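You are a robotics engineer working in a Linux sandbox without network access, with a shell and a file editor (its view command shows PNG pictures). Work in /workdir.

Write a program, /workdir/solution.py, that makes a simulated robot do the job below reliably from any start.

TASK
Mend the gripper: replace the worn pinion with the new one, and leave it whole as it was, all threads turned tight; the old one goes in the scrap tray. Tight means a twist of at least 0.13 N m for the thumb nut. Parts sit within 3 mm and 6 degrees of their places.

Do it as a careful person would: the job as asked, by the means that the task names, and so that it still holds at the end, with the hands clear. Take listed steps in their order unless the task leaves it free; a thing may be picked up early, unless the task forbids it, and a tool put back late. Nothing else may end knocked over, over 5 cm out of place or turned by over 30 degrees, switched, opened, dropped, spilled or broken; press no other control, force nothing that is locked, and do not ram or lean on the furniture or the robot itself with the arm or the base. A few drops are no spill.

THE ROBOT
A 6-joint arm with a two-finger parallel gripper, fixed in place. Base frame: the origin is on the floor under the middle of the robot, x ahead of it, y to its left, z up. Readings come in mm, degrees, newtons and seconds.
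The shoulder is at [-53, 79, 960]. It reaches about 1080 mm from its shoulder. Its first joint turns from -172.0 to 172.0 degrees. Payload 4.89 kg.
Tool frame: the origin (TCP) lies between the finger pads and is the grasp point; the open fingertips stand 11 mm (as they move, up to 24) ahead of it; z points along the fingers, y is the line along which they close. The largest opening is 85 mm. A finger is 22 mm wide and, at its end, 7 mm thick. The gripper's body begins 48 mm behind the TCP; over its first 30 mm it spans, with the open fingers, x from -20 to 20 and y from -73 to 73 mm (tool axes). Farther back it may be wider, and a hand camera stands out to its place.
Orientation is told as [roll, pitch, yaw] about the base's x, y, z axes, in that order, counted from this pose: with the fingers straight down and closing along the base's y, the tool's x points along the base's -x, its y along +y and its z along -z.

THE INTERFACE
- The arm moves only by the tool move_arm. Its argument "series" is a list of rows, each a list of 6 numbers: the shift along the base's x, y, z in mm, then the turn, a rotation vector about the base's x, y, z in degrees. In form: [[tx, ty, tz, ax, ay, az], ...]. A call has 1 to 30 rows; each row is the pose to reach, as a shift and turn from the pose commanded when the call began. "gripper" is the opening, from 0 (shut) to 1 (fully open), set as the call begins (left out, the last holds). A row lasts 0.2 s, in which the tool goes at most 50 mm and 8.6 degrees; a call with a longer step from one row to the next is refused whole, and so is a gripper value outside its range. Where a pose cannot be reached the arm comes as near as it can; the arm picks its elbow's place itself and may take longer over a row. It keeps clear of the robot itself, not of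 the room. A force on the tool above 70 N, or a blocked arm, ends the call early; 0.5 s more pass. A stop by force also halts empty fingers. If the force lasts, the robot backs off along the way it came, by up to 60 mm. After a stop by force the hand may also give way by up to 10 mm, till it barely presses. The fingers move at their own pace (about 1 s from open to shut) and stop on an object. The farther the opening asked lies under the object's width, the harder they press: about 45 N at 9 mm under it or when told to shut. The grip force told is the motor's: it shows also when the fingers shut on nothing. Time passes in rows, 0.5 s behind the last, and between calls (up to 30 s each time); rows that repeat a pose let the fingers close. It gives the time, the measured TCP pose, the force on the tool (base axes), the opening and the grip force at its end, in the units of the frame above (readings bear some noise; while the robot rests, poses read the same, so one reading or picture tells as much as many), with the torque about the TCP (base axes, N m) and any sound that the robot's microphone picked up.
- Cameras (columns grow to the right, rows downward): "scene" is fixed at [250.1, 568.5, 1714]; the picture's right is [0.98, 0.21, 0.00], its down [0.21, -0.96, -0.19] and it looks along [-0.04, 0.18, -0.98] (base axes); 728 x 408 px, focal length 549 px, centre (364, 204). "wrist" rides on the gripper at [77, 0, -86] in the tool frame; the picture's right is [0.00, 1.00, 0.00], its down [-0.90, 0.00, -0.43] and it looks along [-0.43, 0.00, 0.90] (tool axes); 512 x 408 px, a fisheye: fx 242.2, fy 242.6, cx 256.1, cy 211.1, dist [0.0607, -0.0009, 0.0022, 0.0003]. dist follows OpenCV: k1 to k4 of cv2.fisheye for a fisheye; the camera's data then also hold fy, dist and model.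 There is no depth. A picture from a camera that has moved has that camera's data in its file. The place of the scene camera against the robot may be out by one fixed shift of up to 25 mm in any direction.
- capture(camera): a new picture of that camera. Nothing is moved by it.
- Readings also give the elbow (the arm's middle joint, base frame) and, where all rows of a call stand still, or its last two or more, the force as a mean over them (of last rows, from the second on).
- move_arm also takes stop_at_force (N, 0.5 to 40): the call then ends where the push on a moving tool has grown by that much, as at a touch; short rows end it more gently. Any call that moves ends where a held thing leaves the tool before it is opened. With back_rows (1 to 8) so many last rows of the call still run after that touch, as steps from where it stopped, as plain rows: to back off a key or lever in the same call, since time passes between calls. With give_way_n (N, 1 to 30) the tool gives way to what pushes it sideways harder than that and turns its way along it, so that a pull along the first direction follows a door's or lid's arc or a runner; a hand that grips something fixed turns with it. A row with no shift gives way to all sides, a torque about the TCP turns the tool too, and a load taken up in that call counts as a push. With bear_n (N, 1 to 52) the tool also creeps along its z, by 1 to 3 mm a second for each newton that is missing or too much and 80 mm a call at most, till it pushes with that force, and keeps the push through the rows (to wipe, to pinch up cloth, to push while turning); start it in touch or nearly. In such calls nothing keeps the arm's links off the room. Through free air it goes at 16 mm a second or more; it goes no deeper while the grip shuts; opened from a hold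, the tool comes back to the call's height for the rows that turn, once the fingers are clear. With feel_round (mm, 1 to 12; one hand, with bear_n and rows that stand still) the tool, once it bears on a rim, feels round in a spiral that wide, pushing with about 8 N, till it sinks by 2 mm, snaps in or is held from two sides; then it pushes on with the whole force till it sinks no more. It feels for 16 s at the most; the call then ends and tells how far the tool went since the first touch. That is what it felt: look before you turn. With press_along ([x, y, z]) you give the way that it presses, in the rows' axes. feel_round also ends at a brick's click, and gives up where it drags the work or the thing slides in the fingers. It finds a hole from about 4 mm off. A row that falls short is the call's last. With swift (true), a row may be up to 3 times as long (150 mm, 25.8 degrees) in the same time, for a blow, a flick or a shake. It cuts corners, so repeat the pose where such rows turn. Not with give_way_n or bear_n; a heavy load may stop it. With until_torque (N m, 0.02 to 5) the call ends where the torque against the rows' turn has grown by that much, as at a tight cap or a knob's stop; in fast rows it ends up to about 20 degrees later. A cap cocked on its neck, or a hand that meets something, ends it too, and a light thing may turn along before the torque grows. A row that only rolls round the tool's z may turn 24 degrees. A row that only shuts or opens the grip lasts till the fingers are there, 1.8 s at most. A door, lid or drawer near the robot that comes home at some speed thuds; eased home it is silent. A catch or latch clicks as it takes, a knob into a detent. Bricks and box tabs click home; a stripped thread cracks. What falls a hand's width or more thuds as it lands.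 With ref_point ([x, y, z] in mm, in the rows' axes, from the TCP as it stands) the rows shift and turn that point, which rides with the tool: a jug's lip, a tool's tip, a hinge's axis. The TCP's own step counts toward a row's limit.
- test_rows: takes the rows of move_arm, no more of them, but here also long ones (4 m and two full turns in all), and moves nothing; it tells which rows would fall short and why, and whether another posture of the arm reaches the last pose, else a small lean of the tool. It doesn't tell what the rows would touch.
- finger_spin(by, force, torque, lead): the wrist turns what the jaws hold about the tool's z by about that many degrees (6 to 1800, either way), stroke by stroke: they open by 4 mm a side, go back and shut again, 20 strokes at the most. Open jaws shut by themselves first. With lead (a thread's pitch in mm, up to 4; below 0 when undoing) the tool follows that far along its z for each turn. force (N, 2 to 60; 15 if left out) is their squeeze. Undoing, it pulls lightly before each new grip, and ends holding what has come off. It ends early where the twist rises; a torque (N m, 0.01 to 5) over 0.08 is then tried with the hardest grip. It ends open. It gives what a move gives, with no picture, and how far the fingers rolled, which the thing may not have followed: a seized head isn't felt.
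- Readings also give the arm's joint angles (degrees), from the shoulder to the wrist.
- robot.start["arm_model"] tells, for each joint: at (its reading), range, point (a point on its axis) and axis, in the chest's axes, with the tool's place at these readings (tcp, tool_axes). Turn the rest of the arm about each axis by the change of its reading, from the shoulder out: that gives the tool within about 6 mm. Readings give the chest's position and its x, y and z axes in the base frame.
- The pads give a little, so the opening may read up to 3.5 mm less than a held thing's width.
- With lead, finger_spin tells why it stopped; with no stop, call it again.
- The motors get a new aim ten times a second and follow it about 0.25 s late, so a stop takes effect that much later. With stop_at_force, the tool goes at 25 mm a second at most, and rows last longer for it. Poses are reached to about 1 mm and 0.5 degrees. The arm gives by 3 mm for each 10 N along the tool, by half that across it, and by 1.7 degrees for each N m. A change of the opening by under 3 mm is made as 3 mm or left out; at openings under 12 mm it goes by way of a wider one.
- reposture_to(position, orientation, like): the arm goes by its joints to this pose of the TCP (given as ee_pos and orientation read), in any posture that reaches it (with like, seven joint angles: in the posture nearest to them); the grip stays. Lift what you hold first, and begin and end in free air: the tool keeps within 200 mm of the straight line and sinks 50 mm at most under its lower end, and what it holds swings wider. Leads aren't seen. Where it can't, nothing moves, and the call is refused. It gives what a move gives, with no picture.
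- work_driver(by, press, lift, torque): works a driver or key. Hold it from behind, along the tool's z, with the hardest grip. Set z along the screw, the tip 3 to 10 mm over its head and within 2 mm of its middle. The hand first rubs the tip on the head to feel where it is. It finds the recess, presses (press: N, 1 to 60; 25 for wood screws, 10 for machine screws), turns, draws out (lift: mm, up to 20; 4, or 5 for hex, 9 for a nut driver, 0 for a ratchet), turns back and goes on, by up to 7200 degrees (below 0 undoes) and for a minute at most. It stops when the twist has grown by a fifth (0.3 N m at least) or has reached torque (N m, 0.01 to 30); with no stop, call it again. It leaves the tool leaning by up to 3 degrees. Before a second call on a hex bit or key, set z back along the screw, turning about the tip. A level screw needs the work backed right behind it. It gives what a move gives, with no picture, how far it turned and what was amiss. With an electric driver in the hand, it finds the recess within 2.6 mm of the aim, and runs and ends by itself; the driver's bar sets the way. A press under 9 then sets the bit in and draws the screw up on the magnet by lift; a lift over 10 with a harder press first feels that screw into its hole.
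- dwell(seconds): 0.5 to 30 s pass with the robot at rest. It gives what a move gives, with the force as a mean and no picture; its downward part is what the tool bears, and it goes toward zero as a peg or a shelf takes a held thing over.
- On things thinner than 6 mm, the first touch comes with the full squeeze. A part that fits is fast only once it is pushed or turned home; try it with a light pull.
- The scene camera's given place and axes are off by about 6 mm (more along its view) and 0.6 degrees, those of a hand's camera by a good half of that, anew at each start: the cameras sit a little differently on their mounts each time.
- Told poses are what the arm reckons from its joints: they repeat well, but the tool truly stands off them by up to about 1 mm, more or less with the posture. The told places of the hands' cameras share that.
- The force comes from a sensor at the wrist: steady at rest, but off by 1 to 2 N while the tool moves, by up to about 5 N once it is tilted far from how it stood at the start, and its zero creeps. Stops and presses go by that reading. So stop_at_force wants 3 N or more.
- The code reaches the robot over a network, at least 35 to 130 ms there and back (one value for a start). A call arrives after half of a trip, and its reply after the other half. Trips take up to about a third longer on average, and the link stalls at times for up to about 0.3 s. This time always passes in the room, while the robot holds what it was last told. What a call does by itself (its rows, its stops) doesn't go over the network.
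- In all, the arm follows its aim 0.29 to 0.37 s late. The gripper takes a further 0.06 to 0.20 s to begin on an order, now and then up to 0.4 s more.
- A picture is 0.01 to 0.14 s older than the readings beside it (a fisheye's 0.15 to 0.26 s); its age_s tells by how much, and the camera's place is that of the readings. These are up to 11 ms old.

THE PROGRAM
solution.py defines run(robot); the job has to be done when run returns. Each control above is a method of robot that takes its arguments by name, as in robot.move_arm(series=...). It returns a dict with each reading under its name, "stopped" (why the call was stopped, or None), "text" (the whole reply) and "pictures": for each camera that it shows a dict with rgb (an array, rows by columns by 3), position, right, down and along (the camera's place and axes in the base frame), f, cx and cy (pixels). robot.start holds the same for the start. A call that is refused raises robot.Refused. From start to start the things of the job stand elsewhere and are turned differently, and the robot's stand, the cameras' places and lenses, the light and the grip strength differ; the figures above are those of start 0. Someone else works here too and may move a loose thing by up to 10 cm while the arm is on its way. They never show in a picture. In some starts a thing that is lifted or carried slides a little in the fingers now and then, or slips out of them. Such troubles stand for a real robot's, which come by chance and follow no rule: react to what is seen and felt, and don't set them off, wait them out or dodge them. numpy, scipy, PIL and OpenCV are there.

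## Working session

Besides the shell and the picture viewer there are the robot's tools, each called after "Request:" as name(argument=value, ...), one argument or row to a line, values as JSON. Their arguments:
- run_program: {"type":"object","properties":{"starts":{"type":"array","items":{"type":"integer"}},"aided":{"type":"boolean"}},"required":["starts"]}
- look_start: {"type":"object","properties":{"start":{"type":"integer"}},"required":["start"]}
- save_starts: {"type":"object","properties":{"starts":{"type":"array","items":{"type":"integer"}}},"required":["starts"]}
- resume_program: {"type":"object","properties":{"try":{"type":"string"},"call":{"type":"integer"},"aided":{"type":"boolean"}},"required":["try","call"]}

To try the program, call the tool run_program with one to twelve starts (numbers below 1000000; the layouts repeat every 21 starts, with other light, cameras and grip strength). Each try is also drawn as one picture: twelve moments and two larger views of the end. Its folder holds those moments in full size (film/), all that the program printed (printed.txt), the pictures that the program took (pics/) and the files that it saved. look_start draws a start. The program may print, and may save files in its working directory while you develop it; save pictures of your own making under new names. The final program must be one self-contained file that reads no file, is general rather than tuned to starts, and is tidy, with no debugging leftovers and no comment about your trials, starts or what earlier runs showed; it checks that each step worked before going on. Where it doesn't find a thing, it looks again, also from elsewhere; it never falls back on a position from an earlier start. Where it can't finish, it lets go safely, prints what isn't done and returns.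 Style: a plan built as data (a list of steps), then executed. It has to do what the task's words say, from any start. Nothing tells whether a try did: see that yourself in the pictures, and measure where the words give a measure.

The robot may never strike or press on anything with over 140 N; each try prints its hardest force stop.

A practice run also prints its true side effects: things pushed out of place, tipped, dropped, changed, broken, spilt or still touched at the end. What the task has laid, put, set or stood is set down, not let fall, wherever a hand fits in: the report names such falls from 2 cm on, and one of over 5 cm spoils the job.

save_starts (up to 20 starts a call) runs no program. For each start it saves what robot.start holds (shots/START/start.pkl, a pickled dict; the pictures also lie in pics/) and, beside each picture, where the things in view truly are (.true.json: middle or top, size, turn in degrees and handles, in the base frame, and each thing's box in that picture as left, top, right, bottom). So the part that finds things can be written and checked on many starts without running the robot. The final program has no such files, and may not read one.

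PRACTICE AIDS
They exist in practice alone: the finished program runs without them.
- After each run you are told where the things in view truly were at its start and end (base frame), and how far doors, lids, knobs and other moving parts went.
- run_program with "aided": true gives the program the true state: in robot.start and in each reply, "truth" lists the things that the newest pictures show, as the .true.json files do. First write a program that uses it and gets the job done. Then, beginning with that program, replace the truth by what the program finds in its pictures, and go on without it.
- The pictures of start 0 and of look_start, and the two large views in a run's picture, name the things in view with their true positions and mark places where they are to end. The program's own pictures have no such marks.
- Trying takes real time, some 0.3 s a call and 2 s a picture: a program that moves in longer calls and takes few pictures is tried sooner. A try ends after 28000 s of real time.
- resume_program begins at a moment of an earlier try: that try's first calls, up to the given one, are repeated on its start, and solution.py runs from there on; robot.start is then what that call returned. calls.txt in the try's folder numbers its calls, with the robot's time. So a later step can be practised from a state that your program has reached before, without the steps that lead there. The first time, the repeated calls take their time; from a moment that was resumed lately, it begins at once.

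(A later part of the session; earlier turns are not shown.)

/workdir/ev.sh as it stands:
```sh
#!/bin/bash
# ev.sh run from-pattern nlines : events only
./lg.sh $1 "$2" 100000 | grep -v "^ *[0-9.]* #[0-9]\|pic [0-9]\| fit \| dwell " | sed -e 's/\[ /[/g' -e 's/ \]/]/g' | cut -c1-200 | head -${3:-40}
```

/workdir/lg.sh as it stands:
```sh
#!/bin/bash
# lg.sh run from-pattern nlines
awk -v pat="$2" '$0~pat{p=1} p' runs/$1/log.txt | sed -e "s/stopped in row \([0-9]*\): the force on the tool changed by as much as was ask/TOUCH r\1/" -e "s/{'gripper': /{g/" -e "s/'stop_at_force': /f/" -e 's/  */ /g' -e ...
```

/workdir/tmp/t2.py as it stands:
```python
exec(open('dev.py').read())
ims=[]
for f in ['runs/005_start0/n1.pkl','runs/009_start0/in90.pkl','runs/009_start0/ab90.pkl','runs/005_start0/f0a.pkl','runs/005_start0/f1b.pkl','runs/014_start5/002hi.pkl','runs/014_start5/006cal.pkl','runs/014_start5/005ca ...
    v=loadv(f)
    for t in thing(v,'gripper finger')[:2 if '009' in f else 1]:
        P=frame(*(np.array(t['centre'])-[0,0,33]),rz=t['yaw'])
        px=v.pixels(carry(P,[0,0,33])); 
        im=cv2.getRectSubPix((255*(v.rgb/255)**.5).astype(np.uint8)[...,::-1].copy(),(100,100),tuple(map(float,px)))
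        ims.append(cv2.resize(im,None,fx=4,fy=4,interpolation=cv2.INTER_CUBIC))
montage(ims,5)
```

```bash
cd /workdir && ./ev.sh 024_start22 "STEP..'click_on', 'left finger" 40; echo; ./lg.sh 024_start21 "STEP..'remove', 'left finger" 22
```

```text
1046.7 == STEP ('click_on' 'left finger')
1051.1 > still_there True left finger loose [-9.12 891.33 739.88 0. -0.22 0.26] err [-0.25 1.34 -0.11] dyaw 0.3 true [-8. 890. 773.] y0.0 t0 est t0
1052.4 hold lean 0 cost 0 w 22 at [-219. 20. -42.]
1061.9 > seize left finger held [1.15 -0.1 -28.54 -0. -0.17 -180.] err [-0.75 1.3 0.16] dyaw 0.4 true [-8. 890. 791.] y0.0 t0 est t0
1065.4 ## INJECTED DROP left finger [99.2 879.3 913.2] [-111. 8. 99.]
1067.9 !! insert left finger Slipped('it slipped out of the jaws')
1067.9 PRINT click_on left finger: it slipped out of the jaws; trying again
1100.6 merit 1.60 tilt 0
1100.6 > examine True left finger loose [99.4 879.65 739.67 0. 0. 0.21] err [0.4 0.65 -0.33] dyaw 0.2 true [100. 879. 773.] y0.0 t0 est t0
1100.6 > find left finger loose [99.4 879.65 739.67 0. 0. 0.21] err [0.4 0.65 -0.33] dyaw 0.2 true [100. 879. 773.] y0.0 t0 est t0
1111.8 > still_there False left finger lost [99.4 879.65 739.67 0. 0. 0.21] err [0.4 0.65 -0.33] dyaw 0.2 true [100. 879. 773.] y0.0 t0 est t0
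1111.8 > spot False left finger lost [99.4 879.65 739.67 0. 0. 0.21] err [0.4 0.65 -0.33] dyaw 0.2 true [100. 879. 773.] y0.0 t0 est t0
1116.8 > spot True left finger loose [99.37 879.68 739.67 0. 0. 0.08] err [0.37 0.68 -0.33] dyaw 0.1 true [100. 879. 773.] y0.0 t0 est t0
1116.8 > find left finger loose [99.37 879.68 739.67 0. 0. 0.08] err [0.37 0.68 -0.33] dyaw 0.1 true [100. 879. 773.] y0.0 t0 est t0
1121.2 > still_there False left finger lost [99.37 879.68 739.67 0. 0. 0.08] err [0.37 0.68 -0.33] dyaw 0.1 true [100. 879. 773.] y0.0 t0 est t0
1121.2 > spot False left finger lost [99.37 879.68 739.67 0. 0. 0.08] err [0.37 0.68 -0.33] dyaw 0.1 true [100. 879. 773.] y0.0 t0 est t0
1126.1 > spot True left finger loose [99.38 879.52 739.67 0. 0. 0.11] err [0.38 0.53 -0.33] dyaw 0.1 true [100. 879. 773.] y0.0 t0 est t0
1126.1 > find left finger loose [99.38 879.52 739.67 0. 0. 0.11] err [0.38 0.53 -0.33] dyaw 0.1 true [100. 879. 773.] y0.0 t0 est t0
1130.0 > still_there False left finger lost [99.38 879.52 739.67 0. 0. 0.11] err [0.38 0.53 -0.33] dyaw 0.1 true [100. 879. 773.] y0.0 t0 est t0
1130.0 > spot False left finger lost [99.38 879.52 739.67 0. 0. 0.11] err [0.38 0.53 -0.33] dyaw 0.1 true [100. 879. 773.] y0.0 t0 est t0
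1135.1 > spot True left finger loose [101.32 879.74 739.67 0. 0. -0.37] err [2.32 0.73 -0.33] dyaw -0.4 true [100. 879. 773.] y0.0 t0 est t0
1135.1 > find left finger loose [101.32 879.74 739.67 0. 0. -0.37] err [2.32 0.73 -0.33] dyaw -0.4 true [100. 879. 773.] y0.0 t0 est t0
1139.3 > still_there False left finger lost [101.32 879.74 739.67 0. 0. -0.37] err [2.32 0.73 -0.33] dyaw -0.4 true [100. 879. 773.] y0.0 t0 est t0
1139.3 > spot False left finger lost [101.32 879.74 739.67 0. 0. -0.37] err [2.32 0.73 -0.33] dyaw -0.4 true [100. 879. 773.] y0.0 t0 est t0
1144.4 > spot True left finger loose [99.3 879.86 739.67 0. 0. -0.8] err [0.3 0.85 -0.33] dyaw -0.8 true [100. 879. 773.] y0.0 t0 est t0
1144.4 > find left finger loose [99.3 879.86 739.67 0. 0. -0.8] err [0.3 0.85 -0.33] dyaw -0.8 true [100. 879. 773.] y0.0 t0 est t0
1148.8 > still_there False left finger lost [99.3 879.86 739.67 0. 0. -0.8] err [0.3 0.85 -0.33] dyaw -0.8 true [100. 879. 773.] y0.0 t0 est t0
1148.8 > spot False left finger lost [99.3 879.86 739.67 0. 0. -0.8] err [0.3 0.85 -0.33] dyaw -0.8 true [100. 879. 773.] y0.0 t0 est t0
1153.8 > spot False left finger lost [99.3 879.86 739.67 0. 0. -0.8] err [0.3 0.85 -0.33] dyaw -0.8 true [100. 879. 773.] y0.0 t0 est t0
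1160.4 > spot True left finger loose [99.07 879.33 739.67 0. 0. -0.99] err [0.07 0.31 -0.33] dyaw -1.0 true [100. 879. 773.] y0.0 t0 est t0
1160.4 > find left finger loose [99.07 879.33 739.67 0. 0. -0.99] err [0.07 0.31 -0.33] dyaw -1.0 true [100. 879. 773.] y0.0 t0 est t0
1167.4 > still_there False left finger lost [99.07 879.33 739.67 0. 0. -0.99] err [0.07 0.31 -0.33] dyaw -1.0 true [100. 879. 773.] y0.0 t0 est t0
1167.4 > spot False left finger lost [99.07 879.33 739.67 0. 0. -0.99] err [0.07 0.31 -0.33] dyaw -1.0 true [100. 879. 773.] y0.0 t0 est t0
1167.4 PRINT click_on left finger: it would not stay put to be picked up; trying again
1174.4 > spot False left finger lost [99.07 879.33 739.67 0. 0. -0.99] err [0.07 0.31 -0.33] dyaw -1.0 true [100. 879. 773.] y0.0 t0 est t0
1180.9 > spot True left finger loose [98.94 879.38 739.67 0. 0. -0.4] err [-0.06 0.37 -0.33] dyaw -0.4 true [100. 879. 773.] y0.0 t0 est t0
1180.9 > find left finger loose [98.94 879.38 739.67 0. 0. -0.4] err [-0.06 0.37 -0.33] dyaw -0.4 true [100. 879. 773.] y0.0 t0 est t0
1188.2 > still_there False left finger lost [98.94 879.38 739.67 0. 0. -0.4] err [-0.06 0.37 -0.33] dyaw -0.4 true [100. 879. 773.] y0.0 t0 est t0
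1188.2 > spot False left finger lost [98.94 879.38 739.67 0. 0. -0.4] err [-0.06 0.37 -0.33] dyaw -0.4 true [100. 879. 773.] y0.0 t0 est t0
1193.3 > spot True left finger loose [99.21 879.87 739.67 0. 0. -1.27] err [0.21 0.85 -0.33] dyaw -1.3 true [100. 879. 773.] y0.0 t0 est t0

 50.6 == STEP ('remove' 'left finger')
 54.5 #28 n1 {} [211.1 769.3 946.3] [-0.1 0.0 0.0] F [0.1 -0.2 0.0] Mz -0.01 w 0.0 
 61.4 #29 n27 {g35} [170.9 769.3 941.3] [0.0 0.1 -179.8] F [0.2 -0.3 0.2] Mz 0.0 w 34.7 
 62.5 pic 009
 62.5 hold lean 0.0 cost 0 w 22 at [-39. -0. 61.]
 63.8 #32 n1 {g35} [170.8 769.3 931.7] [0.0 0.1 -179.9] F [0.0 -0.2 0.3] Mz 0.02 w 34.7 
 67.5 #33 n15 {f7} [170.8 769.4 871.8] [0.0 0.1 -179.9] F [0.2 -0.1 0.2] Mz 0.0 w 34.7 
 69.1 #34 n1 {g0} [170.8 769.4 871.9] [0.0 0.1 -179.9] F [0.24 -0.02 0.41] Mz 0.0 w 22.1 
 70.2 pic 010
 70.2 fit [0.33 0.21 0.05 0. 0.27 0. ] agree 0.72
 72.0 #37 n4 {} [170.7 769.5 889.4] [0.0 0.1 -179.9] F [0.1 -0.1 -0.7] Mz -0.03 w 22.1 heard: pop
 72.0 > seize left finger held [ 0.2 0.21 -29.08 0. 0.17 -180. ] err [ 0.39 -0.71 -0.68] dyaw 0.1 true [171. 770. 894.] y0.0 t0 est t0
 73.2 #38 n1 {} [170.8 769.4 913.4] [0.0 0.1 -179.9] F [0.3 0.2 -0.4] Mz -0.02 w 22.1 
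 74.3 #39 n2 {g38} [153.1 756.4 913.5] [0.0 0.1 -179.9] F [0.5 -0.1 0.2] Mz 0.0 w 38.4 heard: thud
 74.3 ## INJECTED DROP left finger [153.1 756.4 913.5] [-58. -13. 99.]
 75.4 #40 n2 {} [153.1 756.3 973.9] [0.0 0.1 -179.9] F [0.0 -0.4 -0.1] Mz -0.02 w 38.4 heard: thud thud
 77.0 #41 n1 {g0} [153.1 756.3 974.1] [0.0 0.1 -179.9] F [-0.04 -0.28 0.13] Mz -0.02 w 0.0 
 77.0 PRINT remove left finger: it slipped out of the jaws; trying again
 78.5 #42 n1 {g30} [153.1 756.3 974.0] [0.0 0.1 -179.9] F [-0.03 -0.29 0.15] Mz -0.01 w 30.0 
 80.3 #43 n5 {} [153.0 756.8 1043.7] [0.0 0.1 -179.9] F [0.4 -0.2 -0.4] Mz -0.03 w 30.0 
 83.7 #44 n10 {g76} [105.1 729.3 912.0] [0.0 0.1 -149.9] F [-0.1 0.1 0.5] Mz 0.0 w 76.4 
 84.8 pic 011
```

```bash
cd /workdir && for s in 22 25 31 37; do echo "=== $s"; grep -B7 "start_thread.*did not catch" runs/024_start$s/log.txt | sed -e 's/  */ /g' -e 's/, / /g' | cut -c1-230; done
```

```text
=== 22
 659.3 > inspect left nut held [ 0.77 -0.06 -26.58 -0. -0.16 30. ] err [0.32 0.26 0.02] dyaw -0.1 true [132. 872. 883.] y111.0 t0 est t0
 660.8 #374 n1 {} [132.5 872.3 882.9] [-0.1 0.1 -124.1] F [0.3 0.2 0.5] Mz 0.0 w 21.6 
 663.1 #375 n15 {'stop_at_force': 5} [132.7 871.9 878.1] [-0.1 0.1 -124.1] F [-0.4 -1.0 0.5] Mz 0.0 w 21.6 stopped in row 8: the force on the tool changed by as much as was aske
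 667.3 #376 n2 {'bear_n': 8 'feel_round': 2} [132.6 870.8 875.0] [-0.5 1.0 -126.4] F [-0.11 -3.13 6.78] Mz -0.16 w 21.1 the tool went since the first touch: [-0.1 -0.5 -0.1] | stopped in row 2: it sank and bears again or is held f
 667.3 > insert 5.7471207923234715 left nut held [ 0.77 -0.06 -26.58 -0. -0.16 30. ] err [ 0.17 0.6 -0.09] dyaw -0.4 true [132. 870. 856.] y114.0 t0 est t1
 668.2 #377 n30 {'until_torque': 0.12} [132.6 870.9 875.0] [-0.4 0.9 -126.1] F [0.4 0.3 0.5] Mz -0.01 w 21.1 stopped in row 2: the torque grew by the amount asked; the commanded p
 669.1 #378 n1 {} [132.6 871.3 877.9] [-0.4 0.9 -123.8] F [0.5 -0.2 -0.2] Mz 0.0 w 21.1 
 669.1 !! start_thread left nut Setback('its thread did not catch')
--
 724.1 fit [ 0.02 -0.02 -0.02 0. -0.02 0. ] agree 0.90
 724.1 > inspect left nut held [ 0.73 -0.03 -26.41 0. 0.21 150. ] err [ 0.21 0.75 -0.21] dyaw -0.1 true [132. 870. 883.] y160.0 t0 est t0
 725.5 #417 n1 {} [132.5 871.1 882.1] [0.2 0.0 -124.1] F [0.4 -0.2 0.0] Mz -0.02 w 21.1 
 728.1 #418 n15 {'stop_at_force': 5} [132.3 871.2 874.9] [0.3 -0.1 -124.2] F [0.0 -0.4 0.8] Mz -0.05 w 21.1 stopped in row 10: the force on the tool changed by as much as was ask
 728.1 > insert 5.824799652140314 left nut held [ 0.73 -0.03 -26.41 0. 0.21 150. ] err [-0.09 0.51 -0.01] dyaw -0.2 true [132. 870. 856.] y160.0 t0 est t0
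 729.0 #419 n30 {'until_torque': 0.12} [132.5 871.4 874.9] [0.0 -0.2 -124.9] F [0.4 0.4 0.5] Mz -0.39 w 21.1 stopped in row 2: the torque grew by the amount asked; the commanded p
 729.9 #420 n1 {} [132.5 871.4 874.9] [0.0 -0.2 -122.8] F [0.5 -0.3 -2.4] Mz -0.35 w 21.1 
 729.9 !! start_thread left nut Setback('its thread did not catch')
=== 25
 738.8 fit [ 0.06 0.02 0.1 -0. -0.33 0. ] agree 0.70
 738.8 > inspect left nut held [ 0.81 0.01 -26.11 -0. -0.64 150. ] err [-0.17 -0.85 1.48] dyaw 0.3 true [673. 557. 883.] y52.0 t1 est t0
 741.6 #404 n1 {} [673.9 556.5 883.0] [-0.2 0.8 -166.7] F [-0.5 0.3 0.1] Mz -0.01 w 22.1 
 744.0 #405 n15 {'stop_at_force': 5} [673.3 556.9 876.0] [-0.2 0.8 -166.7] F [0.5 0.8 -0.9] Mz -0.01 w 21.6 stopped in row 9: the force on the tool changed by as much as was aske
 744.0 > insert 5.909257208448935 left nut held [ 0.81 0.01 -26.11 -0. -0.64 150. ] err [-0.17 -0.15 1.38] dyaw 0.3 true [673. 557. 856.] y52.0 t0 est t0
 747.0 #406 n30 {'until_torque': 0.12} [673.2 556.5 875.8] [-0.2 0.6 135.4] F [-1.0 1.9 0.0] Mz -0.01 w 21.6 stopped in row 10: the torque grew by the amount asked; the commanded 
 748.4 #407 n3 {} [673.3 557.0 876.0] [0.3 0.8 -166.9] F [0.0 1.3 -2.8] Mz -0.01 w 21.6 
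 748.4 !! start_thread left nut Setback('its thread did not catch')
=== 31
 903.0 fit [ 0.06 0.01 -0.07 -0. -0.16 0. ] agree 0.85
 903.0 > inspect right nut held [ 0.36 0.1 -26.44 -0. -0.18 -45. ] err [-0.51 -1.12 -0.54] dyaw -0.2 true [239. 771. 884.] y114.0 t0 est t0
 904.6 #522 n1 {} [237.7 770.2 882.5] [-0.1 -0.1 -133.2] F [0.2 0.4 -0.1] Mz 0.03 w 20.4 
 907.2 #523 n15 {'stop_at_force': 5} [237.5 769.7 874.4] [0.0 -0.2 -133.2] F [-0.2 0.4 0.0] Mz 0.03 w 20.4 stopped in row 10: the force on the tool changed by as much as was ask
 907.2 > insert 4.687312880945115 right nut held [ 0.36 0.1 -26.44 -0. -0.18 -45. ] err [-0.7 -0.67 -0.54] dyaw -0.2 true [238. 770. 856.] y114.0 t0 est t0
 908.2 #524 n30 {'until_torque': 0.12} [237.5 769.6 874.4] [0.0 0.0 -133.5] F [-1.1 0.3 0.3] Mz 0.01 w 20.4 stopped in row 3: the torque grew by the amount asked; the commanded p
 909.2 #525 n1 {} [237.4 769.7 874.4] [0.0 0.0 -132.2] F [-0.2 0.3 -2.3] Mz 0.01 w 20.4 
 909.2 !! start_thread right nut Setback('its thread did not catch')
=== 37
1062.3 fit [ 0.08 -0.03 -0.06 0. -0.24 -0. ] agree 0.83
1062.3 > inspect left nut held [ -0.12 -0.12 -25.84 -0. -0.08 0. ] err [-0.01 0.66 1.16] dyaw -0.1 true [132. 720. 883.] y76.0 t0 est t0
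1064.0 #617 n1 {} [132.3 720.3 882.1] [-0.2 -0.2 -126.1] F [-0.2 -0.4 -0.3] Mz -0.01 w 20.4 
1066.7 #618 n15 {'stop_at_force': 5} [132.3 720.3 876.0] [-0.3 -0.2 -126.1] F [0.3 0.0 0.4] Mz 0.0 w 20.4 stopped in row 11: the force on the tool changed by as much as was ask
1066.7 > insert 6.69487642044669 left nut held [ -0.12 -0.12 -25.84 -0. -0.08 0. ] err [0.16 0.48 1.66] dyaw -0.1 true [132. 720. 856.] y76.0 t0 est t0
1067.8 #619 n30 {'until_torque': 0.12} [132.1 720.3 876.0] [0.0 0.0 -126.3] F [0.4 -0.5 0.7] Mz -0.02 w 20.4 stopped in row 3: the torque grew by the amount asked; the commanded p
1068.6 #620 n1 {} [132.2 720.3 876.0] [0.0 0.0 -126.2] F [0.4 -0.1 -2.1] Mz -0.02 w 20.4 
1068.6 !! start_thread left nut Setback('its thread did not catch')
```

```bash
cd /workdir && ./ev.sh 024_start35 "STEP..'put_in', 'new pinion" 60
```

```text
 763.7 == STEP ('put_in' 'new pinion')
 770.3 > still_there True new pinion loose [362.54 493.91 740.12 0. 0. -4.3] err [0.54 -0.09 0.62] dyaw 0.6 true [362. 494. 751.] y-82.0 t0 est t0
 771.9 hold lean 0 cost 0 w 16 at [-203. -164. -63.]
 779.8 > seize new pinion held [-0.07 0.25 -35.78 0. 0.08 51.43] err [1.06 -0.37 -0.18] dyaw -3.3 true [361. 494. 782.] y-78.0 t0 est t0
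 783.2 ## INJECTED DROP new pinion [533.2 476.0 917.9] [-70. -56. 103.]
 785.9 !! insert new pinion Slipped('it slipped out of the jaws')
 785.9 PRINT put_in new pinion: it slipped out of the jaws; trying again
 809.3 merit 1.68 tilt 180
 809.3 > examine True new pinion loose [518.14 477.43 763.12 180. 0. 149.] err [0.14 0.43 0.62] dyaw -9.4 true [518. 477. 751.] y-73.0 t0 est t180
 809.3 > find new pinion loose [518.14 477.43 763.12 180. 0. 149.] err [0.14 0.43 0.62] dyaw -9.4 true [518. 477. 751.] y-73.0 t0 est t180
 822.0 > still_there True new pinion loose [518.14 477.43 763.12 180. 0. 149.] err [0.14 0.43 0.62] dyaw -9.4 true [518. 477. 751.] y-73.0 t0 est t180
 823.7 hold lean -44 cost 0 w 28 at [-81. -66. -63.]
 831.5 > seize new pinion held [6.92 -0.03 -13.29 -0. -136.21 -60.] err [1.03 0.44 1.3] dyaw 2.7 true [518. 477. 781.] y-74.0 t0 est t180
 837.0 > inspect new pinion held [6.89 -0.05 -13.29 -0. -136.4 -60.] err [0.95 -0.61 -0.36] dyaw 4.3 true [402. 503. 789.] y-119.0 t90 est t90
 843.1 > let_go new pinion loose [412.91 496.82 754.95 -43.63 -78.72 -89.] err [-0.15 -1.61 -1.06] dyaw 4.3 true [403. 504. 756.] y-119.0 t90 est t90
 860.2 merit 1.40 tilt 90
 860.2 > examine True new pinion loose [392.99 510.09 756.77 45.51 77.35 -33.91] err [-0.1 0.25 0.83] dyaw 7.9 true [403. 504. 756.] y-119.0 t90 est t90
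 872.1 > still_there True new pinion loose [392.99 510.09 756.77 45.51 77.35 -33.91] err [-0.1 0.25 0.83] dyaw 7.9 true [403. 504. 756.] y-119.0 t90 est t90
 873.4 hold lean 36 cost 16 w 28 at [-182. -129. -58.]
 881.5 > seize new pinion held [-6.49 0.1 -24.46 -0. 53.67 -3.43] err [0.05 -0.04 0.71] dyaw 7.8 true [403. 504. 786.] y-119.0 t90 est t90
 886.9 > inspect new pinion held [-6.47 0.19 -23.9 -0. 53.78 -3.43] err [-0.46 0.2 0.55] dyaw -4.5 true [418. 488. 788.] y-81.0 t13 est t12
 893.4 > let_go new pinion loose [415.23 489.03 743.41 6.2 10.6 -34.11] err [1.34 0.8 3.65] dyaw -6.5 true [416. 487. 751.] y-79.0 t0 est t12
 910.6 merit 1.67 tilt 180
 910.6 > examine True new pinion loose [416.08 487.17 763.12 180. 0. -166.] err [0.08 0.17 0.62] dyaw -9.9 true [416. 487. 751.] y-79.0 t0 est t180
 924.1 > still_there True new pinion loose [416.08 487.17 763.12 180. 0. -166.] err [0.08 0.17 0.62] dyaw -9.9 true [416. 487. 751.] y-79.0 t0 est t180
 925.5 hold lean -44 cost 0 w 28 at [-160. -131. -63.]
 933.4 > seize new pinion held [6.25 -0.08 -13.81 -0. -135.79 -30.] err [0.24 0.09 0.56] dyaw -8.7 true [416. 487. 781.] y-79.0 t0 est t180
 938.2 > inspect new pinion held [6.72 -0.02 -16.81 0.07 -126.98 -29.92] err [-0.93 1.17 -1.17] dyaw 8.3 true [403. 502. 789.] y-134.0 t90 est t81
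 938.2 PRINT put_in new pinion: it has slid in the jaws; trying again
 943.8 > inspect new pinion held [6.72 -0.02 -16.74 0.07 -126.95 -29.92] err [-0.76 0.8 -0.58] dyaw -3.6 true [418. 487. 789.] y-122.0 t81 est t90
 950.0 > let_go new pinion loose [425.64 479.86 755.96 -62.71 -64.9 -74.3] err [-9.63 13.85 2.91] dyaw 6.8 true [427. 474. 753.] y176.0 t125 est t90
 967.3 merit 1.57 tilt 127
 967.3 > examine True new pinion loose [420.61 479.4 760.65 82.31 97.28 -50.55] err [0.58 -0.5 0.66] dyaw 4.9 true [427. 474. 753.] y176.0 t125 est t127
 974.5 > still_there True new pinion loose [420.61 479.4 760.65 82.31 97.28 -50.55] err [0.58 -0.5 0.66] dyaw 4.9 true [427. 474. 753.] y176.0 t125 est t127
 975.7 hold lean -14 cost 24 w 28 at [-142. -133. -61.]
 983.7 > seize new pinion held [9.8 0.08 -15.68 0. -113.47 169.69] err [-0.59 0.95 1.45] dyaw 4.0 true [427. 474. 783.] y177.0 t124 est t127
 986.8 > inspect new pinion held [9.77 0.19 -18.18 0. -113.06 169.69] err [-1.05 1.1 -0.42] dyaw 4.0 true [404. 501. 785.] y177.0 t124 est t127
 993.1 > let_go new pinion loose [396.24 508.19 758.79 82.38 97.14 -50.61] err [-1.79 0.27 -1.19] dyaw 1.8 true [405. 502. 753.] y179.0 t124 est t127
1008.5 merit 1.52 tilt 126
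1008.5 > examine True new pinion loose [398.04 507.61 760.52 84.9 93.56 -66.35] err [-0.1 -0.61 0.71] dyaw 11.8 true [405. 502. 753.] y179.0 t124 est t126
1021.2 > still_there True new pinion loose [398.04 507.61 760.52 84.9 93.56 -66.35] err [-0.1 -0.61 0.71] dyaw 11.8 true [405. 502. 753.] y179.0 t124 est t126
1022.5 hold lean 36 cost 16 w 28 at [-178. -129. -61.]
1030.7 > seize new pinion held [-7.46 0.09 -19.27 -0. 90.33 -24.13] err [0.78 -1.17 -0.02] dyaw -10.8 true [405. 502. 783.] y176.0 t124 est t126
1033.4 > inspect new pinion held [-7.41 0.14 -19.38 -0. 90.36 -24.13] err [0.99 -1.12 0.26] dyaw -10.8 true [402. 503. 787.] y176.0 t124 est t126
1039.4 > let_go new pinion loose [396.23 508.21 759.78 84.88 93.61 -66.23] err [1.09 -1.02 -0.04] dyaw -10.8 true [402. 503. 753.] y176.0 t125 est t126
1056.5 merit 1.45 tilt 127
1056.5 > examine True new pinion loose [395.45 508.79 761.06 85.16 93.87 -43.17] err [0.28 -0.41 1.18] dyaw 12.3 true [402. 503. 753.] y176.0 t125 est t127
1068.7 > still_there True new pinion loose [395.45 508.79 761.06 85.16 93.87 -43.17] err [0.28 -0.41 1.18] dyaw 12.3 true [402. 503. 753.] y176.0 t125 est t127
1070.0 hold lean 36 cost 16 w 28 at [-181. -130. -61.]
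1078.9 > seize new pinion held [-7.05 0.08 -19.29 0. 90.84 -0.95] err [1.13 -1.14 0.83] dyaw -10.7 true [402. 503. 782.] y173.0 t125 est t127
1081.5 > inspect new pinion held [-7. 0.07 -19.35 0. 90.79 -0.95] err [0.84 -1.15 0.66] dyaw -10.7 true [402. 503. 786.] y173.0 t125 est t127
1087.8 > let_go new pinion loose [396.52 508.76 760.03 85.27 93.7 -43.46] err [1.34 -1.45 0.16] dyaw 12.0 true [402. 504. 753.] y176.0 t124 est t127
1105.0 merit 1.47 tilt 127
1105.0 > examine True new pinion loose [396.03 510.09 760.91 85.92 93.56 -70.51] err [0.79 -0.12 0.98] dyaw 10.6 true [402. 504. 753.] y176.0 t124 est t127
1117.9 > still_there True new pinion loose [396.03 510.09 760.91 85.92 93.56 -70.51] err [0.79 -0.12 0.98] dyaw 10.6 true [402. 504. 753.] y176.0 t124 est t127
1119.2 hold lean 36 cost 16 w 28 at [-181. -129. -61.]
1127.4 > seize new pinion held [-7.47 0.06 -19.39 0. 90.73 -27.95] err [1.43 -1.21 -0.03] dyaw 9.5 true [402. 505. 783.] y177.0 t124 est t127
1130.2 > inspect new pinion held [-7.4 0.12 -19.57 0. 90.89 -27.95] err [0.71 -1.12 0.06] dyaw 9.5 true [402. 503. 787.] y177.0 t124 est t127
1136.2 > let_go new pinion loose [395.86 508.26 759.69 85.82 93.34 -70.35] err [0.64 0.03 -0.2] dyaw 11.8 true [402. 502. 753.] y175.0 t125 est t127
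1153.4 merit 1.60 tilt 128
```

```bash
cd /workdir && grep -h "until_torque': 0.12" runs/0[12]*/log.txt | sed -e 's/.*w [0-9.]* //' | cut -c1-40 | sort | uniq -c; grep -l "until_torque': 0.12.*stopped" runs/0[12]*/log.txt; cat t11.py t12.py t2.py
```

```text
     38 
      1 stopped in row 10: the torque grew by th
      2 stopped in row 2: the torque grew by the
      2 stopped in row 3: the torque grew by the
runs/024_start22/log.txt
runs/024_start25/log.txt
runs/024_start31/log.txt
runs/024_start37/log.txt
# offline test of judge on all logged examine triples
exec(open('t2.py').read().split("if __name__")[0])
import re,sys
from multiprocessing import Pool
cv2.setNumThreads(1)
TN=lambda name:{'cover':'gear cover'}.get(name,'gripper finger' if 'finger' in name else 'thumb nut' if 'nut' in name else name)
def cases(pat,most=3):
    out=[]
    for f in sorted(glob.glob(f'runs/{pat}/log.txt')):
        run=f.split('/')[1]; pics=[]; cnt={}
        for l in open(f):
            m=re.search(r' pic (\d+)',l)
            if m: pics.append(int(m[1]))
            m=re.search(r'> examine (True|False) (.*?) (loose|lost).*true (\[.*?\])',l)
            if m:
                k=(m[2],m[4]); cnt[k]=cnt.get(k,0)+1
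                if cnt[k]<=(most if m[1]=='False' else 1): out.append((run,pics[-3:],m[2],m[1]))
    return out
def one(c,show=False):
    run,ns,name,old=c
    j,_=restore(run,ns[0]); vs=[restore(run,n)[1] for n in ns]; p=j.parts[name]; p.fell=True
    near=np.mean([v.hand[:3,3] for v in vs],0); near[2]=j.bench.top+10
    t0=time.time(); merit,pose=j.judge(p,vs,near); c0=carry(pose,p.shape.middle)
    ts=[t for v in vs for t in v.truth if t['name']==TN(name) and not any(o is not p and o.kind is p.kind and o.state in('loose','mounted') and np.linalg.norm(carry(o.pose,o.shape.middle)-t['centre'])<8 for o in j.parts.values())]
    t=min(ts,key=lambda t:np.linalg.norm(c0-t['centre'])) if ts else None
    e=np.linalg.norm(c0-t['centre']) if t else -1
    s=f"{run[:3]}_{run[9:]} {ns[0]} {name} old {old[0]} merit {merit:.2f} err {e:.0f} tilt {tilt_of(pose):.0f}/{t and t['tilt']} off {t and np.linalg.norm((near-t['centre'])[:2]):.0f} st {t and carry(inv(j.bench.stand),t['centre']).round().astype(int)} {time.time()-t0:.0f}s" if t else f'{run} {ns} {name} merit {merit:.2f} no truth'
    if show:
        a=[overlay(v,[(p.shape,pose)],2,(show,show)) for v in vs]
        for v in vs:
            w=copy(v); w.rgb=PAL[v.labels(j.bench.others(p))][...,::-1].astype(np.float32); a.append(overlay(w,[(p.shape,pose)],2,(show,show),g=1))
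        print(s); return a
    return s
if __name__=='__main__':
    cs=cases(sys.argv[1]); print(len(cs))
    with Pool(2) as P:
        for s in P.imap(one,cs): print(s,flush=True)
exec(open('t11.py').read().rsplit('if __name__',1)[0])
ims=[]
for a in sys.argv[2:]:
    r,n,name=a.split(':'); n=int(n); ims+=one((r.replace('_','_start'),[n,n+1,n+2],name.replace('-',' '),'?'),int(sys.argv[1]))
montage(ims,6)
exec(open('dev.py').read())
def restore(run,n):
    f=f'runs/{run}/{n:03d}.pkl'; d=pickle.load(open(f,'rb')); v=loadv(f); v.camera=v.hand@d['mount']
    j=Job.__new__(Job); j.bench=Bench(); j.parts=j.bench.parts; j.bench.stand=d['stand']; j.mount=d['mount']; j.held=None
    for k,(st,pose,grip,seat) in d['parts'].items():
        p=j.parts[k]; p.state,p.pose,p.grip,p.seat=st,pose,grip,seat
        if st=='held': j.held=p
    return j,v
if __name__=='__main__':
  for s in range(4):
    for n in (37,38,39,40,41,42):
        j,v=restore(f'017_start{s}',n); p=j.parts['worn pinion']
        sc=v.likeness(p.shape,p.pose,v.labels(j.bench.things(p)),6)[0]
        r=v.search(p.shape,p.kind.cues,[frame(z=740)],lambda q:True,j.bench.things(p))
        print(s,n,round(sc,2),[(round(a,2),int(apart(b,p.pose))) for a,b in r])
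```

```bash
cd /workdir && for s in 30 31 35 37; do echo "=== $s"; ./ev.sh 024_start$s "STEP" 100000 | grep -B7 -A1 "PRINT.*jaws shut" | grep -v "!!" | cut -c1-170; done
```

```text
=== 30
 634.6 > insert 0.035997078833815976 new pinion held [0.25 0.19 -35.79 0. -0.17 -0.] err [-0.51 0.15 0.1] dyaw 0.8 true [260. 720. 827.] y-52.0 t0 est t0
 635.7 > let_go new pinion mounted [259.46 720.13 815.6 -0.1 0.13 0.2] err [-0.51 0.15 1.1] dyaw 0.8 true [260. 720. 826.] y-52.0 t0 est t0
 644.8 > touch_top -0.25 new pinion mounted [259.46 720.13 815.6 -0.1 0.13 0.2] err [-0.51 0.15 1.1] dyaw 0.8 true [260. 720. 826.] y-52.0 t0 est t0
 644.8 == STEP ('put_in' 'cover')
 648.8 > still_there True cover loose [259.97 576.22 740.71 0.3 -0.15 -0.07] err [-0.08 0.11 1.06] dyaw -0.1 true [260. 576. 760.] y0.0 t0 est t0
 650.2 hold lean 0 cost 0 w 26 at [0. -144. -55.]
 656.1 PRINT put_in cover: the jaws shut to 0 mm not to about 26 mm; trying again
 663.8 > still_there False cover lost [259.97 576.22 740.71 0.3 -0.15 -0.07] err [-48.08 40.11 1.06] dyaw 0.9 true [308. 536. 760.] y-1.0 t0 est t0
=== 31
 938.9 merit 1.17 tilt 180
 938.9 > examine True right nut loose [237.78 770.04 867.1 180. 0. -179.71] err [-0.22 0.04 3.6] dyaw 0.3 true [238. 770. 856.] y116.0 t0 est t180
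 938.9 > find right nut loose [237.78 770.04 867.1 180. 0. -179.71] err [-0.22 0.04 3.6] dyaw 0.3 true [238. 770. 856.] y116.0 t0 est t180
 947.4 > still_there True right nut loose [237.78 770.04 867.1 180. 0. -179.71] err [-0.22 0.04 3.6] dyaw 0.3 true [238. 770. 856.] y116.0 t0 est t180
 948.7 hold lean -44 cost 0 w 21 at [78. -0. 44.]
 953.4 PRINT screw_on right nut: the jaws shut to 0 mm not to about 21 mm; trying again
 975.8 merit 1.21 tilt 180
=== 35
 252.0 PRINT unscrew left nut: it slipped out of the jaws; trying again
 280.6 merit 1.32 tilt 180
 280.6 > examine True left nut loose [567.15 521.72 867.77 180. 0. 169.97] err [0.15 -0.28 4.27] dyaw -0.0 true [567. 522. 856.] y-19.0 t0 est t180
 280.6 > find left nut loose [567.15 521.72 867.77 180. 0. 169.97] err [0.15 -0.28 4.27] dyaw -0.0 true [567. 522. 856.] y-19.0 t0 est t180
 293.3 > still_there True left nut loose [567.15 521.72 867.77 180. 0. 169.97] err [0.15 -0.28 4.27] dyaw -0.0 true [567. 522. 856.] y-19.0 t0 est t180
 294.7 hold lean -44 cost 0 w 21 at [-78. -0. 45.]
 299.8 PRINT unscrew left nut: the jaws shut to 0 mm not to about 21 mm; trying again
 323.8 merit 1.36 tilt 6
--
 517.4 merit 1.36 tilt 180
 517.4 > examine True right nut loose [677.49 411.57 867.62 180. 0. 179.87] err [0.49 -0.43 4.12] dyaw -0.1 true [677. 412. 856.] y26.0 t0 est t180
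 517.4 > find right nut loose [677.49 411.57 867.62 180. 0. 179.87] err [0.49 -0.43 4.12] dyaw -0.1 true [677. 412. 856.] y26.0 t0 est t180
 525.4 > still_there True right nut loose [677.49 411.57 867.62 180. 0. 179.87] err [0.49 -0.43 4.12] dyaw -0.1 true [677. 412. 856.] y26.0 t0 est t180
 525.4 > spot False new pinion lost [361.73 494.2 740.12 0. 0. -6.61] err [-0.27 0.2 0.62] dyaw -1.8 true [362. 494. 751.] y-82.0 t0 est t0
 526.9 hold lean -44 cost 0 w 21 at [78. -0. 45.]
 532.0 PRINT unscrew right nut: the jaws shut to 0 mm not to about 21 mm; trying again
 555.1 merit 1.35 tilt 9
=== 37
 844.0 merit 1.58 tilt 180
 844.0 > examine True left nut loose [31.59 697.18 755.52 180. 0. 179.87] err [0.59 0.18 1.02] dyaw -0.1 true [31. 697. 747.] y-149.0 t180 est t180
 844.0 > find left nut loose [31.59 697.18 755.52 180. 0. 179.87] err [0.59 0.18 1.02] dyaw -0.1 true [31. 697. 747.] y-149.0 t180 est t180
 853.8 > still_there True left nut loose [31.59 697.18 755.52 180. 0. 179.87] err [0.59 0.18 1.02] dyaw -0.1 true [31. 697. 747.] y-149.0 t180 est t180
 855.1 hold lean -44 cost 0 w 21 at [-179. -23. -67.]
 859.7 PRINT screw_on left nut: the jaws shut to 0 mm not to about 21 mm; trying again
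 880.6 merit 1.47 tilt 180
 880.6 > examine True left nut loose [32.03 703.67 755.52 180. 0. -172.43] err [0.03 -0.33 1.02] dyaw -0.4 true [32. 704. 747.] y-144.0 t180 est t180
 880.6 > find left nut loose [32.03 703.67 755.52 180. 0. -172.43] err [0.03 -0.33 1.02] dyaw -0.4 true [32. 704. 747.] y-144.0 t180 est t180
 890.9 > still_there True left nut loose [32.03 703.67 755.52 180. 0. -172.43] err [0.03 -0.33 1.02] dyaw -0.4 true [32. 704. 747.] y-144.0 t180 est t180
 892.4 hold lean -44 cost 0 w 21 at [-178. -17. -67.]
 897.3 PRINT screw_on left nut: the jaws shut to 0 mm not to about 21 mm; trying again
 919.4 merit 1.51 tilt 180
 919.4 > examine True left nut loose [36.63 708.2 755.52 180. 0. -165.87] err [0.63 0.2 1.02] dyaw 0.1 true [36. 708. 747.] y-137.0 t180 est t180
 919.4 > find left nut loose [36.63 708.2 755.52 180. 0. -165.87] err [0.63 0.2 1.02] dyaw 0.1 true [36. 708. 747.] y-137.0 t180 est t180
 931.4 > still_there True left nut loose [36.63 708.2 755.52 180. 0. -165.87] err [0.63 0.2 1.02] dyaw 0.1 true [36. 708. 747.] y-137.0 t180 est t180
 932.9 hold lean -44 cost 0 w 21 at [-174. -12. -67.]
 937.5 PRINT screw_on left nut: the jaws shut to 0 mm not to about 21 mm; trying again
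 960.3 merit 1.46 tilt 180
```

```bash
cd /workdir && grep -n -A16 "def start_thread" src_v2/h_job.py; for r in runs/0[12]*/log.txt; do n=$(grep -c "until_torque': 0.12" $r); [ $n -gt 0 ] && echo -n "$(basename $(dirname $r)):$n "; done; echo; grep -h -B3 -A1 "until_torque': 0.12" runs/024_start3[0369]/log.txt | sed -e 's/  */ /g' -e 's/, / /g' | cut -c1-150 | grep -v "^--" | head -50
```

```text
125:    def start_thread(self, part):
126-        """Sets a thumb nut on its stud, gives it a first turn and tries whether it has caught."""
127-        arm, yaw = self.arm, self.wound(part, -1, 0)[5]
128-        self.fetch(part, yaw)
129-        seat = self.facing(part, part.seat, yaw)
130-        height = self.insert(part, seat, self.THREAD + 1.6, 0) - 1.2
131-        aims = [self.hand_aim(part, seat @ frame(z=height - turn / 360, rz=-turn))
132-                for turn in np.arange(0, self.STROKE + 1, 8)]
133-        if not arm.follow(aims, until_torque=0.12) or not arm.tug(2.5):
134-            arm.go(raised(rolled(arm.aim, yaw - arm.aim[5]), 1.5))
135-            raise Setback("its thread did not catch")
136-        self.let_go(part, "mounted")
137-        part.pose, part.turned = part.seat, self.STROKE
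138-
139-    def tighten(self, part):
140-        """Twists a snug nut on in small steps. Tells whether the wrist came to feel it tight."""
141-        arm = self.arm
021_start1:4 021_start2:4 024_start22:6 024_start25:3 024_start30:4 024_start31:5 024_start33:4 024_start36:4 024_start37:5 024_start39:4 
 802.1 #447 n1 {} [181.7 720.8 883.1] [0.0 0.3 -129.7] F [0.4 -0.2 -1.0] Mz -0.03 w 20.5 
 804.9 #448 n15 {'stop_at_force': 5} [181.8 720.4 876.4] [0.1 0.4 -129.7] F [0.2 0.5 0.7] Mz -0.02 w 20.5 stopped in row 11: the force on the tool cha
 804.9 > insert 6.532357137454483 left nut held [ 0.49 0.09 -26.3 0. -0.28 0. ] err [-0.31 0.07 1.6 ] dyaw 0.3 true [182. 720. 856.] y72.0 t0 est t0
 812.5 #449 n30 {'until_torque': 0.12} [181.1 720.3 875.5] [0.0 0.4 -1.9] F [0.8 -1.3 2.4] Mz 0.01 w 20.5 
 815.4 #450 n11 {'until_torque': 0.12} [181.5 720.8 875.3] [0.0 0.1 -89.9] F [3.0 -2.9 2.6] Mz 0.01 w 20.5 
 816.5 dwell [181.5 720.8 875.3] [0.0 0.0 -90.0] [3.0 -2.5 2.6] [-0.06 0.17 -0.02]
 931.7 #515 n1 {} [338.3 720.8 883.7] [-0.2 -0.1 -140.7] F [0.2 0.1 -0.3] Mz 0.01 w 20.5 
 934.0 #516 n15 {'stop_at_force': 5} [338.0 720.6 876.2] [-0.2 -0.1 -140.7] F [-0.1 0.1 -0.1] Mz -0.01 w 20.5 stopped in row 9: the force on the tool 
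 934.0 > insert 6.261316639429424 right nut held [ 0.54 0.1 -26.37 0. 0.22 -45. ] err [-0.45 0.19 1.33] dyaw 0.3 true [338. 720. 856.] y16.0 t0 est t0
 941.2 #517 n30 {'until_torque': 0.12} [337.0 720.5 875.4] [0.2 -0.3 -12.9] F [0.3 0.6 2.4] Mz 0.01 w 20.5 
 944.2 #518 n11 {'until_torque': 0.12} [337.6 721.0 875.2] [0.1 -0.3 -101.0] F [0.1 0.8 3.1] Mz 0.0 w 20.5 
 945.4 dwell [337.6 721.0 875.2] [0.1 -0.3 -101.2] [0.1 0.5 3.0] [0.02 0.07 0.0]
 639.9 #372 n1 {} [82.4 770.6 881.6] [0.1 0.5 -122.2] F [-0.2 0.6 -0.4] Mz 0.01 w 20.5 
 642.7 #373 n15 {'stop_at_force': 5} [82.3 770.7 874.9] [0.1 0.4 -122.3] F [-0.4 0.6 0.2] Mz -0.01 w 20.5 stopped in row 11: the force on the tool cha
 642.7 > insert 6.205189101419364 left nut held [ 0.78 -0.01 -25.52 0. -0.1 -45. ] err [-0.02 0.15 0.87] dyaw -0.3 true [ 82. 770. 856.] y-145.0 t0 es
 649.5 #374 n30 {'until_torque': 0.12} [81.6 770.3 874.4] [-0.1 0.2 6.0] F [1.6 -1.0 2.8] Mz 0.01 w 20.5 
 652.4 #375 n11 {'until_torque': 0.12} [82.0 770.8 874.1] [-0.1 0.0 -82.0] F [1.3 -2.0 3.1] Mz 0.02 w 20.5 
 653.5 dwell [82.0 770.8 874.1] [-0.2 0.0 -82.1] [1.5 -1.6 3.1] [-0.11 -0.08 -0.02]
 772.9 #442 n1 {} [238.2 770.2 881.5] [0.2 0.1 -132.8] F [-0.1 0.5 -0.2] Mz 0.0 w 20.5 
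 775.7 #443 n15 {'stop_at_force': 5} [237.8 770.2 875.0] [0.2 0.0 -132.8] F [0.4 1.1 0.5] Mz -0.01 w 20.5 stopped in row 12: the force on the tool cha
 775.7 > insert 6.102972225595636 right nut held [ 0.02 0.06 -25.73 0. -0.31 0. ] err [-0.09 0.13 0.77] dyaw 0.2 true [238. 770. 856.] y69.0 t0 est t0
 783.3 #444 n30 {'until_torque': 0.12} [238.7 770.2 874.5] [-0.2 0.7 -5.2] F [0.8 0.7 3.0] Mz 0.03 w 20.5 
 786.2 #445 n11 {'until_torque': 0.12} [238.2 769.7 874.2] [-0.2 0.5 -93.3] F [1.8 -0.7 2.6] Mz 0.01 w 20.5 
 787.3 dwell [238.2 769.7 874.2] [-0.3 0.5 -93.4] [1.6 -1.0 2.9] [-0.22 -0.1 -0.02]
 811.1 #438 n1 {} [81.9 720.0 881.3] [0.0 -0.1 -122.0] F [-0.5 0.2 0.2] Mz 0.0 w 21.6 
 813.5 #439 n15 {'stop_at_force': 5} [82.1 719.8 875.0] [0.0 -0.2 -122.0] F [0.2 0.6 0.6] Mz 0.02 w 21.6 stopped in row 9: the force on the tool chang
 813.5 > insert 6.495170306026921 left nut held [ 0.46 0.12 -25.54 0. 0.01 -15. ] err [-0.08 -0.7 0.97] dyaw 0.0 true [ 82. 720. 856.] y68.0 t0 est t0
 820.6 #440 n30 {'until_torque': 0.12} [81.7 719.6 874.4] [-0.1 -0.2 6.2] F [-0.2 0.1 3.5] Mz 0.03 w 21.6 
 823.6 #441 n11 {'until_torque': 0.12} [82.0 719.9 874.1] [0.1 0.0 -82.0] F [0.0 0.2 3.6] Mz 0.04 w 21.6 
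 824.7 dwell [82.0 719.9 874.1] [0.1 0.0 -82.0] [-0.2 0.3 3.5] [-0.04 -0.01 0.02]
 942.3 #511 n1 {} [238.2 720.6 882.5] [0.1 -0.2 -133.8] F [0.5 0.0 -0.2] Mz 0.02 w 22.0 
 945.2 #512 n15 {'stop_at_force': 5} [238.0 719.9 875.1] [0.0 -0.3 -133.8] F [0.1 0.9 1.3] Mz 0.02 w 22.0 stopped in row 11: the force on the tool cha
 945.2 > insert 5.993012864240313 right nut held [ 0.36 0.15 -26.14 0. 0.18 120. ] err [-0.23 -0.55 0.46] dyaw 0.2 true [238. 720. 856.] y47.0 t0 est 
 952.0 #513 n30 {'until_torque': 0.12} [238.0 719.8 874.3] [0.0 0.0 -6.1] F [0.2 0.2 3.1] Mz 0.05 w 22.0 
 955.0 #514 n11 {'until_torque': 0.12} [238.1 719.9 874.0] [0.0 0.0 -94.1] F [0.3 0.9 3.5] Mz 0.04 w 22.0 
 956.1 dwell [238.1 719.9 874.0] [0.0 0.0 -94.2] [0.3 1.0 3.5] [-0.11 0.07 0.05]
 802.1 #451 n1 {} [81.7 819.0 880.6] [0.1 0.3 -121.2] F [0.5 0.9 -0.2] Mz 0.0 w 20.4 
 804.6 #452 n15 {'stop_at_force': 5} [82.1 819.0 873.4] [0.1 0.3 -121.2] F [1.0 0.4 -0.1] Mz 0.03 w 20.4 stopped in row 9: the force on the tool chang
 804.6 > insert 5.7152716665171965 left nut held [ -0.05 0.11 -25.62 0. -0.39 105. ] err [ 0.32 -0.91 -0.72] dyaw -0.2 true [ 82. 820. 856.] y-143.0 t
 811.2 #453 n30 {'until_torque': 0.12} [83.3 819.7 872.9] [-0.1 0.6 6.9] F [2.7 1.1 2.6] Mz 0.03 w 20.4 
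 814.1 #454 n11 {'until_torque': 0.12} [82.5 818.9 872.5] [-0.1 0.4 -81.3] F [3.4 -2.1 2.5] Mz 0.01 w 20.4 
 815.2 dwell [82.5 818.9 872.5] [-0.1 0.4 -81.3] [3.3 -2.4 2.7] [-0.1 0.05 0.02]
1002.0 #570 n1 {} [237.7 819.7 881.0] [0.1 0.6 -131.0] F [0.3 1.0 -0.6] Mz 0.0 w 21.6 
1004.6 #571 n15 {'stop_at_force': 5} [238.2 819.2 874.6] [0.0 0.5 -131.1] F [1.0 0.7 0.1] Mz 0.01 w 21.6 stopped in row 10: the force on the tool chan
1004.6 > insert 6.694350069798247 right nut held [ -0.11 0.12 -25.84 0. -0.25 105. ] err [ 0.49 -0.65 0.26] dyaw -0.1 true [238. 820. 856.] y85.0 t0 e
1011.3 #572 n30 {'until_torque': 0.12} [238.4 819.3 873.9] [-0.1 -0.2 -3.3] F [1.3 0.5 2.6] Mz 0.03 w 21.6 
1014.2 #573 n11 {'until_torque': 0.12} [238.4 819.1 873.7] [0.0 -0.1 -91.4] F [4.1 1.8 2.3] Mz 0.02 w 21.6 
1015.2 dwell [238.4 819.1 873.7] [0.0 -0.1 -91.4] [4.3 1.8 2.5] [-0.1 0.17 0.03]
```

```bash
cd /workdir && grep -n -B14 "merit 1.67 tilt 180" runs/024_start35/log.txt | grep pic; grep -n -B14 "merit 1.68 tilt 180" runs/024_start35/log.txt | grep pic;  grep -n -B14 "merit 1.32 tilt 180" runs/024_start35/log.txt | grep pic; grep -n -B14 "merit 1.58 tilt 180" runs/024_start37/log.txt | grep pic; ./lg.sh 024_start37 "855.1" 8; cat dev.py | head -60
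```

```text
588- 902.0     pic 091
590- 905.7     pic 092
592- 910.6     pic 093
519- 793.5     pic 078
521- 799.4     pic 079
524- 804.3     pic 080
526- 809.3     pic 081
150- 266.1     pic 022
153- 271.9     pic 023
155- 275.7     pic 024
157- 280.6     pic 025
545- 830.0     pic 082
547- 834.6     pic 083
549- 838.3     pic 084
552- 844.0     pic 085
 855.1 #488 n1 {} [32.0 675.2 837.2] [0.2 -44.1 90.2] F [2.7 0.05 1.1] Mz 0.24 w 34.0 
 855.1 hold lean -44 cost 0 w 21 at [-179. -23. -67.]
 856.1 #489 n2 {g34} [31.8 675.0 791.1] [0.2 -44.1 90.2] F [2.8 0.0 1.4] Mz 0.25 w 34.0 
 858.2 #490 n7 {f7} [32.1 675.3 767.3] [0.2 -44.1 90.2] F [3.1 0.0 1.2] Mz 0.27 w 34.0 
 859.7 #491 n1 {g0} [32.0 675.1 767.7] [0.2 -44.2 90.2] F [2.83 -0.15 1.98] Mz 0.25 w 0.0 
 859.7 !! seize left nut Setback('the jaws shut to 0 mm not to about 21 mm')
 859.7 !! start_thread left nut Setback('the jaws shut to 0 mm not to about 21 mm')
 859.7 PRINT screw_on left nut: the jaws shut to 0 mm not to about 21 mm; trying again
import sys,os,pickle,json,glob,time
for _f in sorted(glob.glob('/workdir/src/*.py')):
    if os.path.basename(_f)[0] in os.environ.get('PARTS','abcdefghijk'): exec(compile(open(_f).read(),_f,'exec'))
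np.set_printoptions(precision=2,suppress=True,linewidth=200)
DOWN=np.diag([-1.,1.,-1.,1.])
def toolpose(pos,ori):
    T=frame(*pos); T[:3,:3]=Rotation.from_euler('xyz',ori,degrees=True).as_matrix(); return T
def loadv(f):
    d=pickle.load(open(f,'rb')); v=View(d['pic'],toolpose(d['pos'],d['ori'])); v.truth=d.get('truth'); v.w=d['w']; v.blockers=[(hand_shape(round(v.w),False),v.hand)]; v.mount=inv(v.hand)@v.camera; return v
def thing(v,name): return [t for t in v.truth if t['name']==name]
def overlay(v,items,scale=4,box=None,g=.7,pad=25):
    im=(255*(v.rgb/255)**g).astype(np.uint8)[...,::-1]; im=cv2.resize(im,None,fx=scale,fy=scale,interpolation=cv2.INTER_CUBIC); al=[]
    for shape,pose in items:
        s=shape.outline(carry(inv(pose),v.camera[:3,3])); px=v.pixels(carry(pose,shape.edges[s,0])); al.append(px)
        for p in px: cv2.circle(im,tuple(np.round((p+.5)*scale-.5).astype(int)),1,(0,255,0),-1)
    if box is not None:
        c=np.vstack(al); c=(c.min(0)+c.max(0))/2
        im=cv2.getRectSubPix(im,(box[0]*scale,box[1]*scale),tuple(float(x) for x in np.round(c*scale)))
    return im
def montage(ims,cols,f='tmp/v.png'):
    ims=list(ims)
    while len(ims)%cols: ims.append(ims[0]*0)
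    cv2.imwrite(f,np.vstack([np.hstack(ims[j:j+cols]) for j in range(0,len(ims),cols)]))
def calib(d,pat='/00[1-7]*.pkl'):
    vs=[loadv(f) for f in sorted(glob.glob(d+pat))]
    c=thing(vs[3],'gear cover')[0]; S=frame(*c['centre'][:2],815,rz=c['yaw']); M=vs[0].mount
    def arr(x): return [(v,v.hand@frame(*x[:3])@M@frame(0,0,0,*x[3:6]),WHOLE,S@frame(*x[6:]),[]) for v in vs]
    x,q=fit_edges(arr,[3,3,5,.5,.5,.5,5,5,0,0,0,2],(8,6,4,3,2,2))
    return frame(*x[:3])@M@frame(0,0,0,*x[3:6]),S@frame(*x[6:])
def tpose(t,h=None):
    c=np.array(t['centre'],float); return frame(c[0],c[1],t['foot_top_z'][0],rz=t['yaw'])

PAL=np.array([(255,0,255),(120,180,220),(30,30,30),(100,100,100),(190,190,190),(0,220,255),(0,140,0),(0,110,255),(0,0,180),(220,60,0)],np.uint8); PAL=np.vstack([PAL,PAL//3+150,[(255,255,0)]]).astype(np.uint8)
def scene(i):
    pc=pickle.load(open(f'shots/{i}/start.pkl','rb'))['pictures']['scene']; v=View(pc); v.truth=json.load(open(f'shots/{i}/pics/000_scene.true.json'))['things']; return v
```

```bash
cd /workdir && python3 t12.py 100 024_35:91:new-pinion 024_35:79:new-pinion 024_35:23:left-nut 024_37:83:left-nut
```

```text
024_35 91 new pinion old ? merit 1.67 err 1 tilt 180/0 off 2 st [-160 -132  -64] 2s
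024_35 79 new pinion old ? merit 1.69 err 1 tilt 180/0 off 1 st [-81 -67 -64] 2s
024_35 23 left nut old ? merit 1.53 err 1 tilt 0/0 off 10 st [-78   0  41] 3s
024_37 83 left nut old ? merit 1.56 err 1 tilt 180/180 off 1 st [-179  -23  -68] 2s
```

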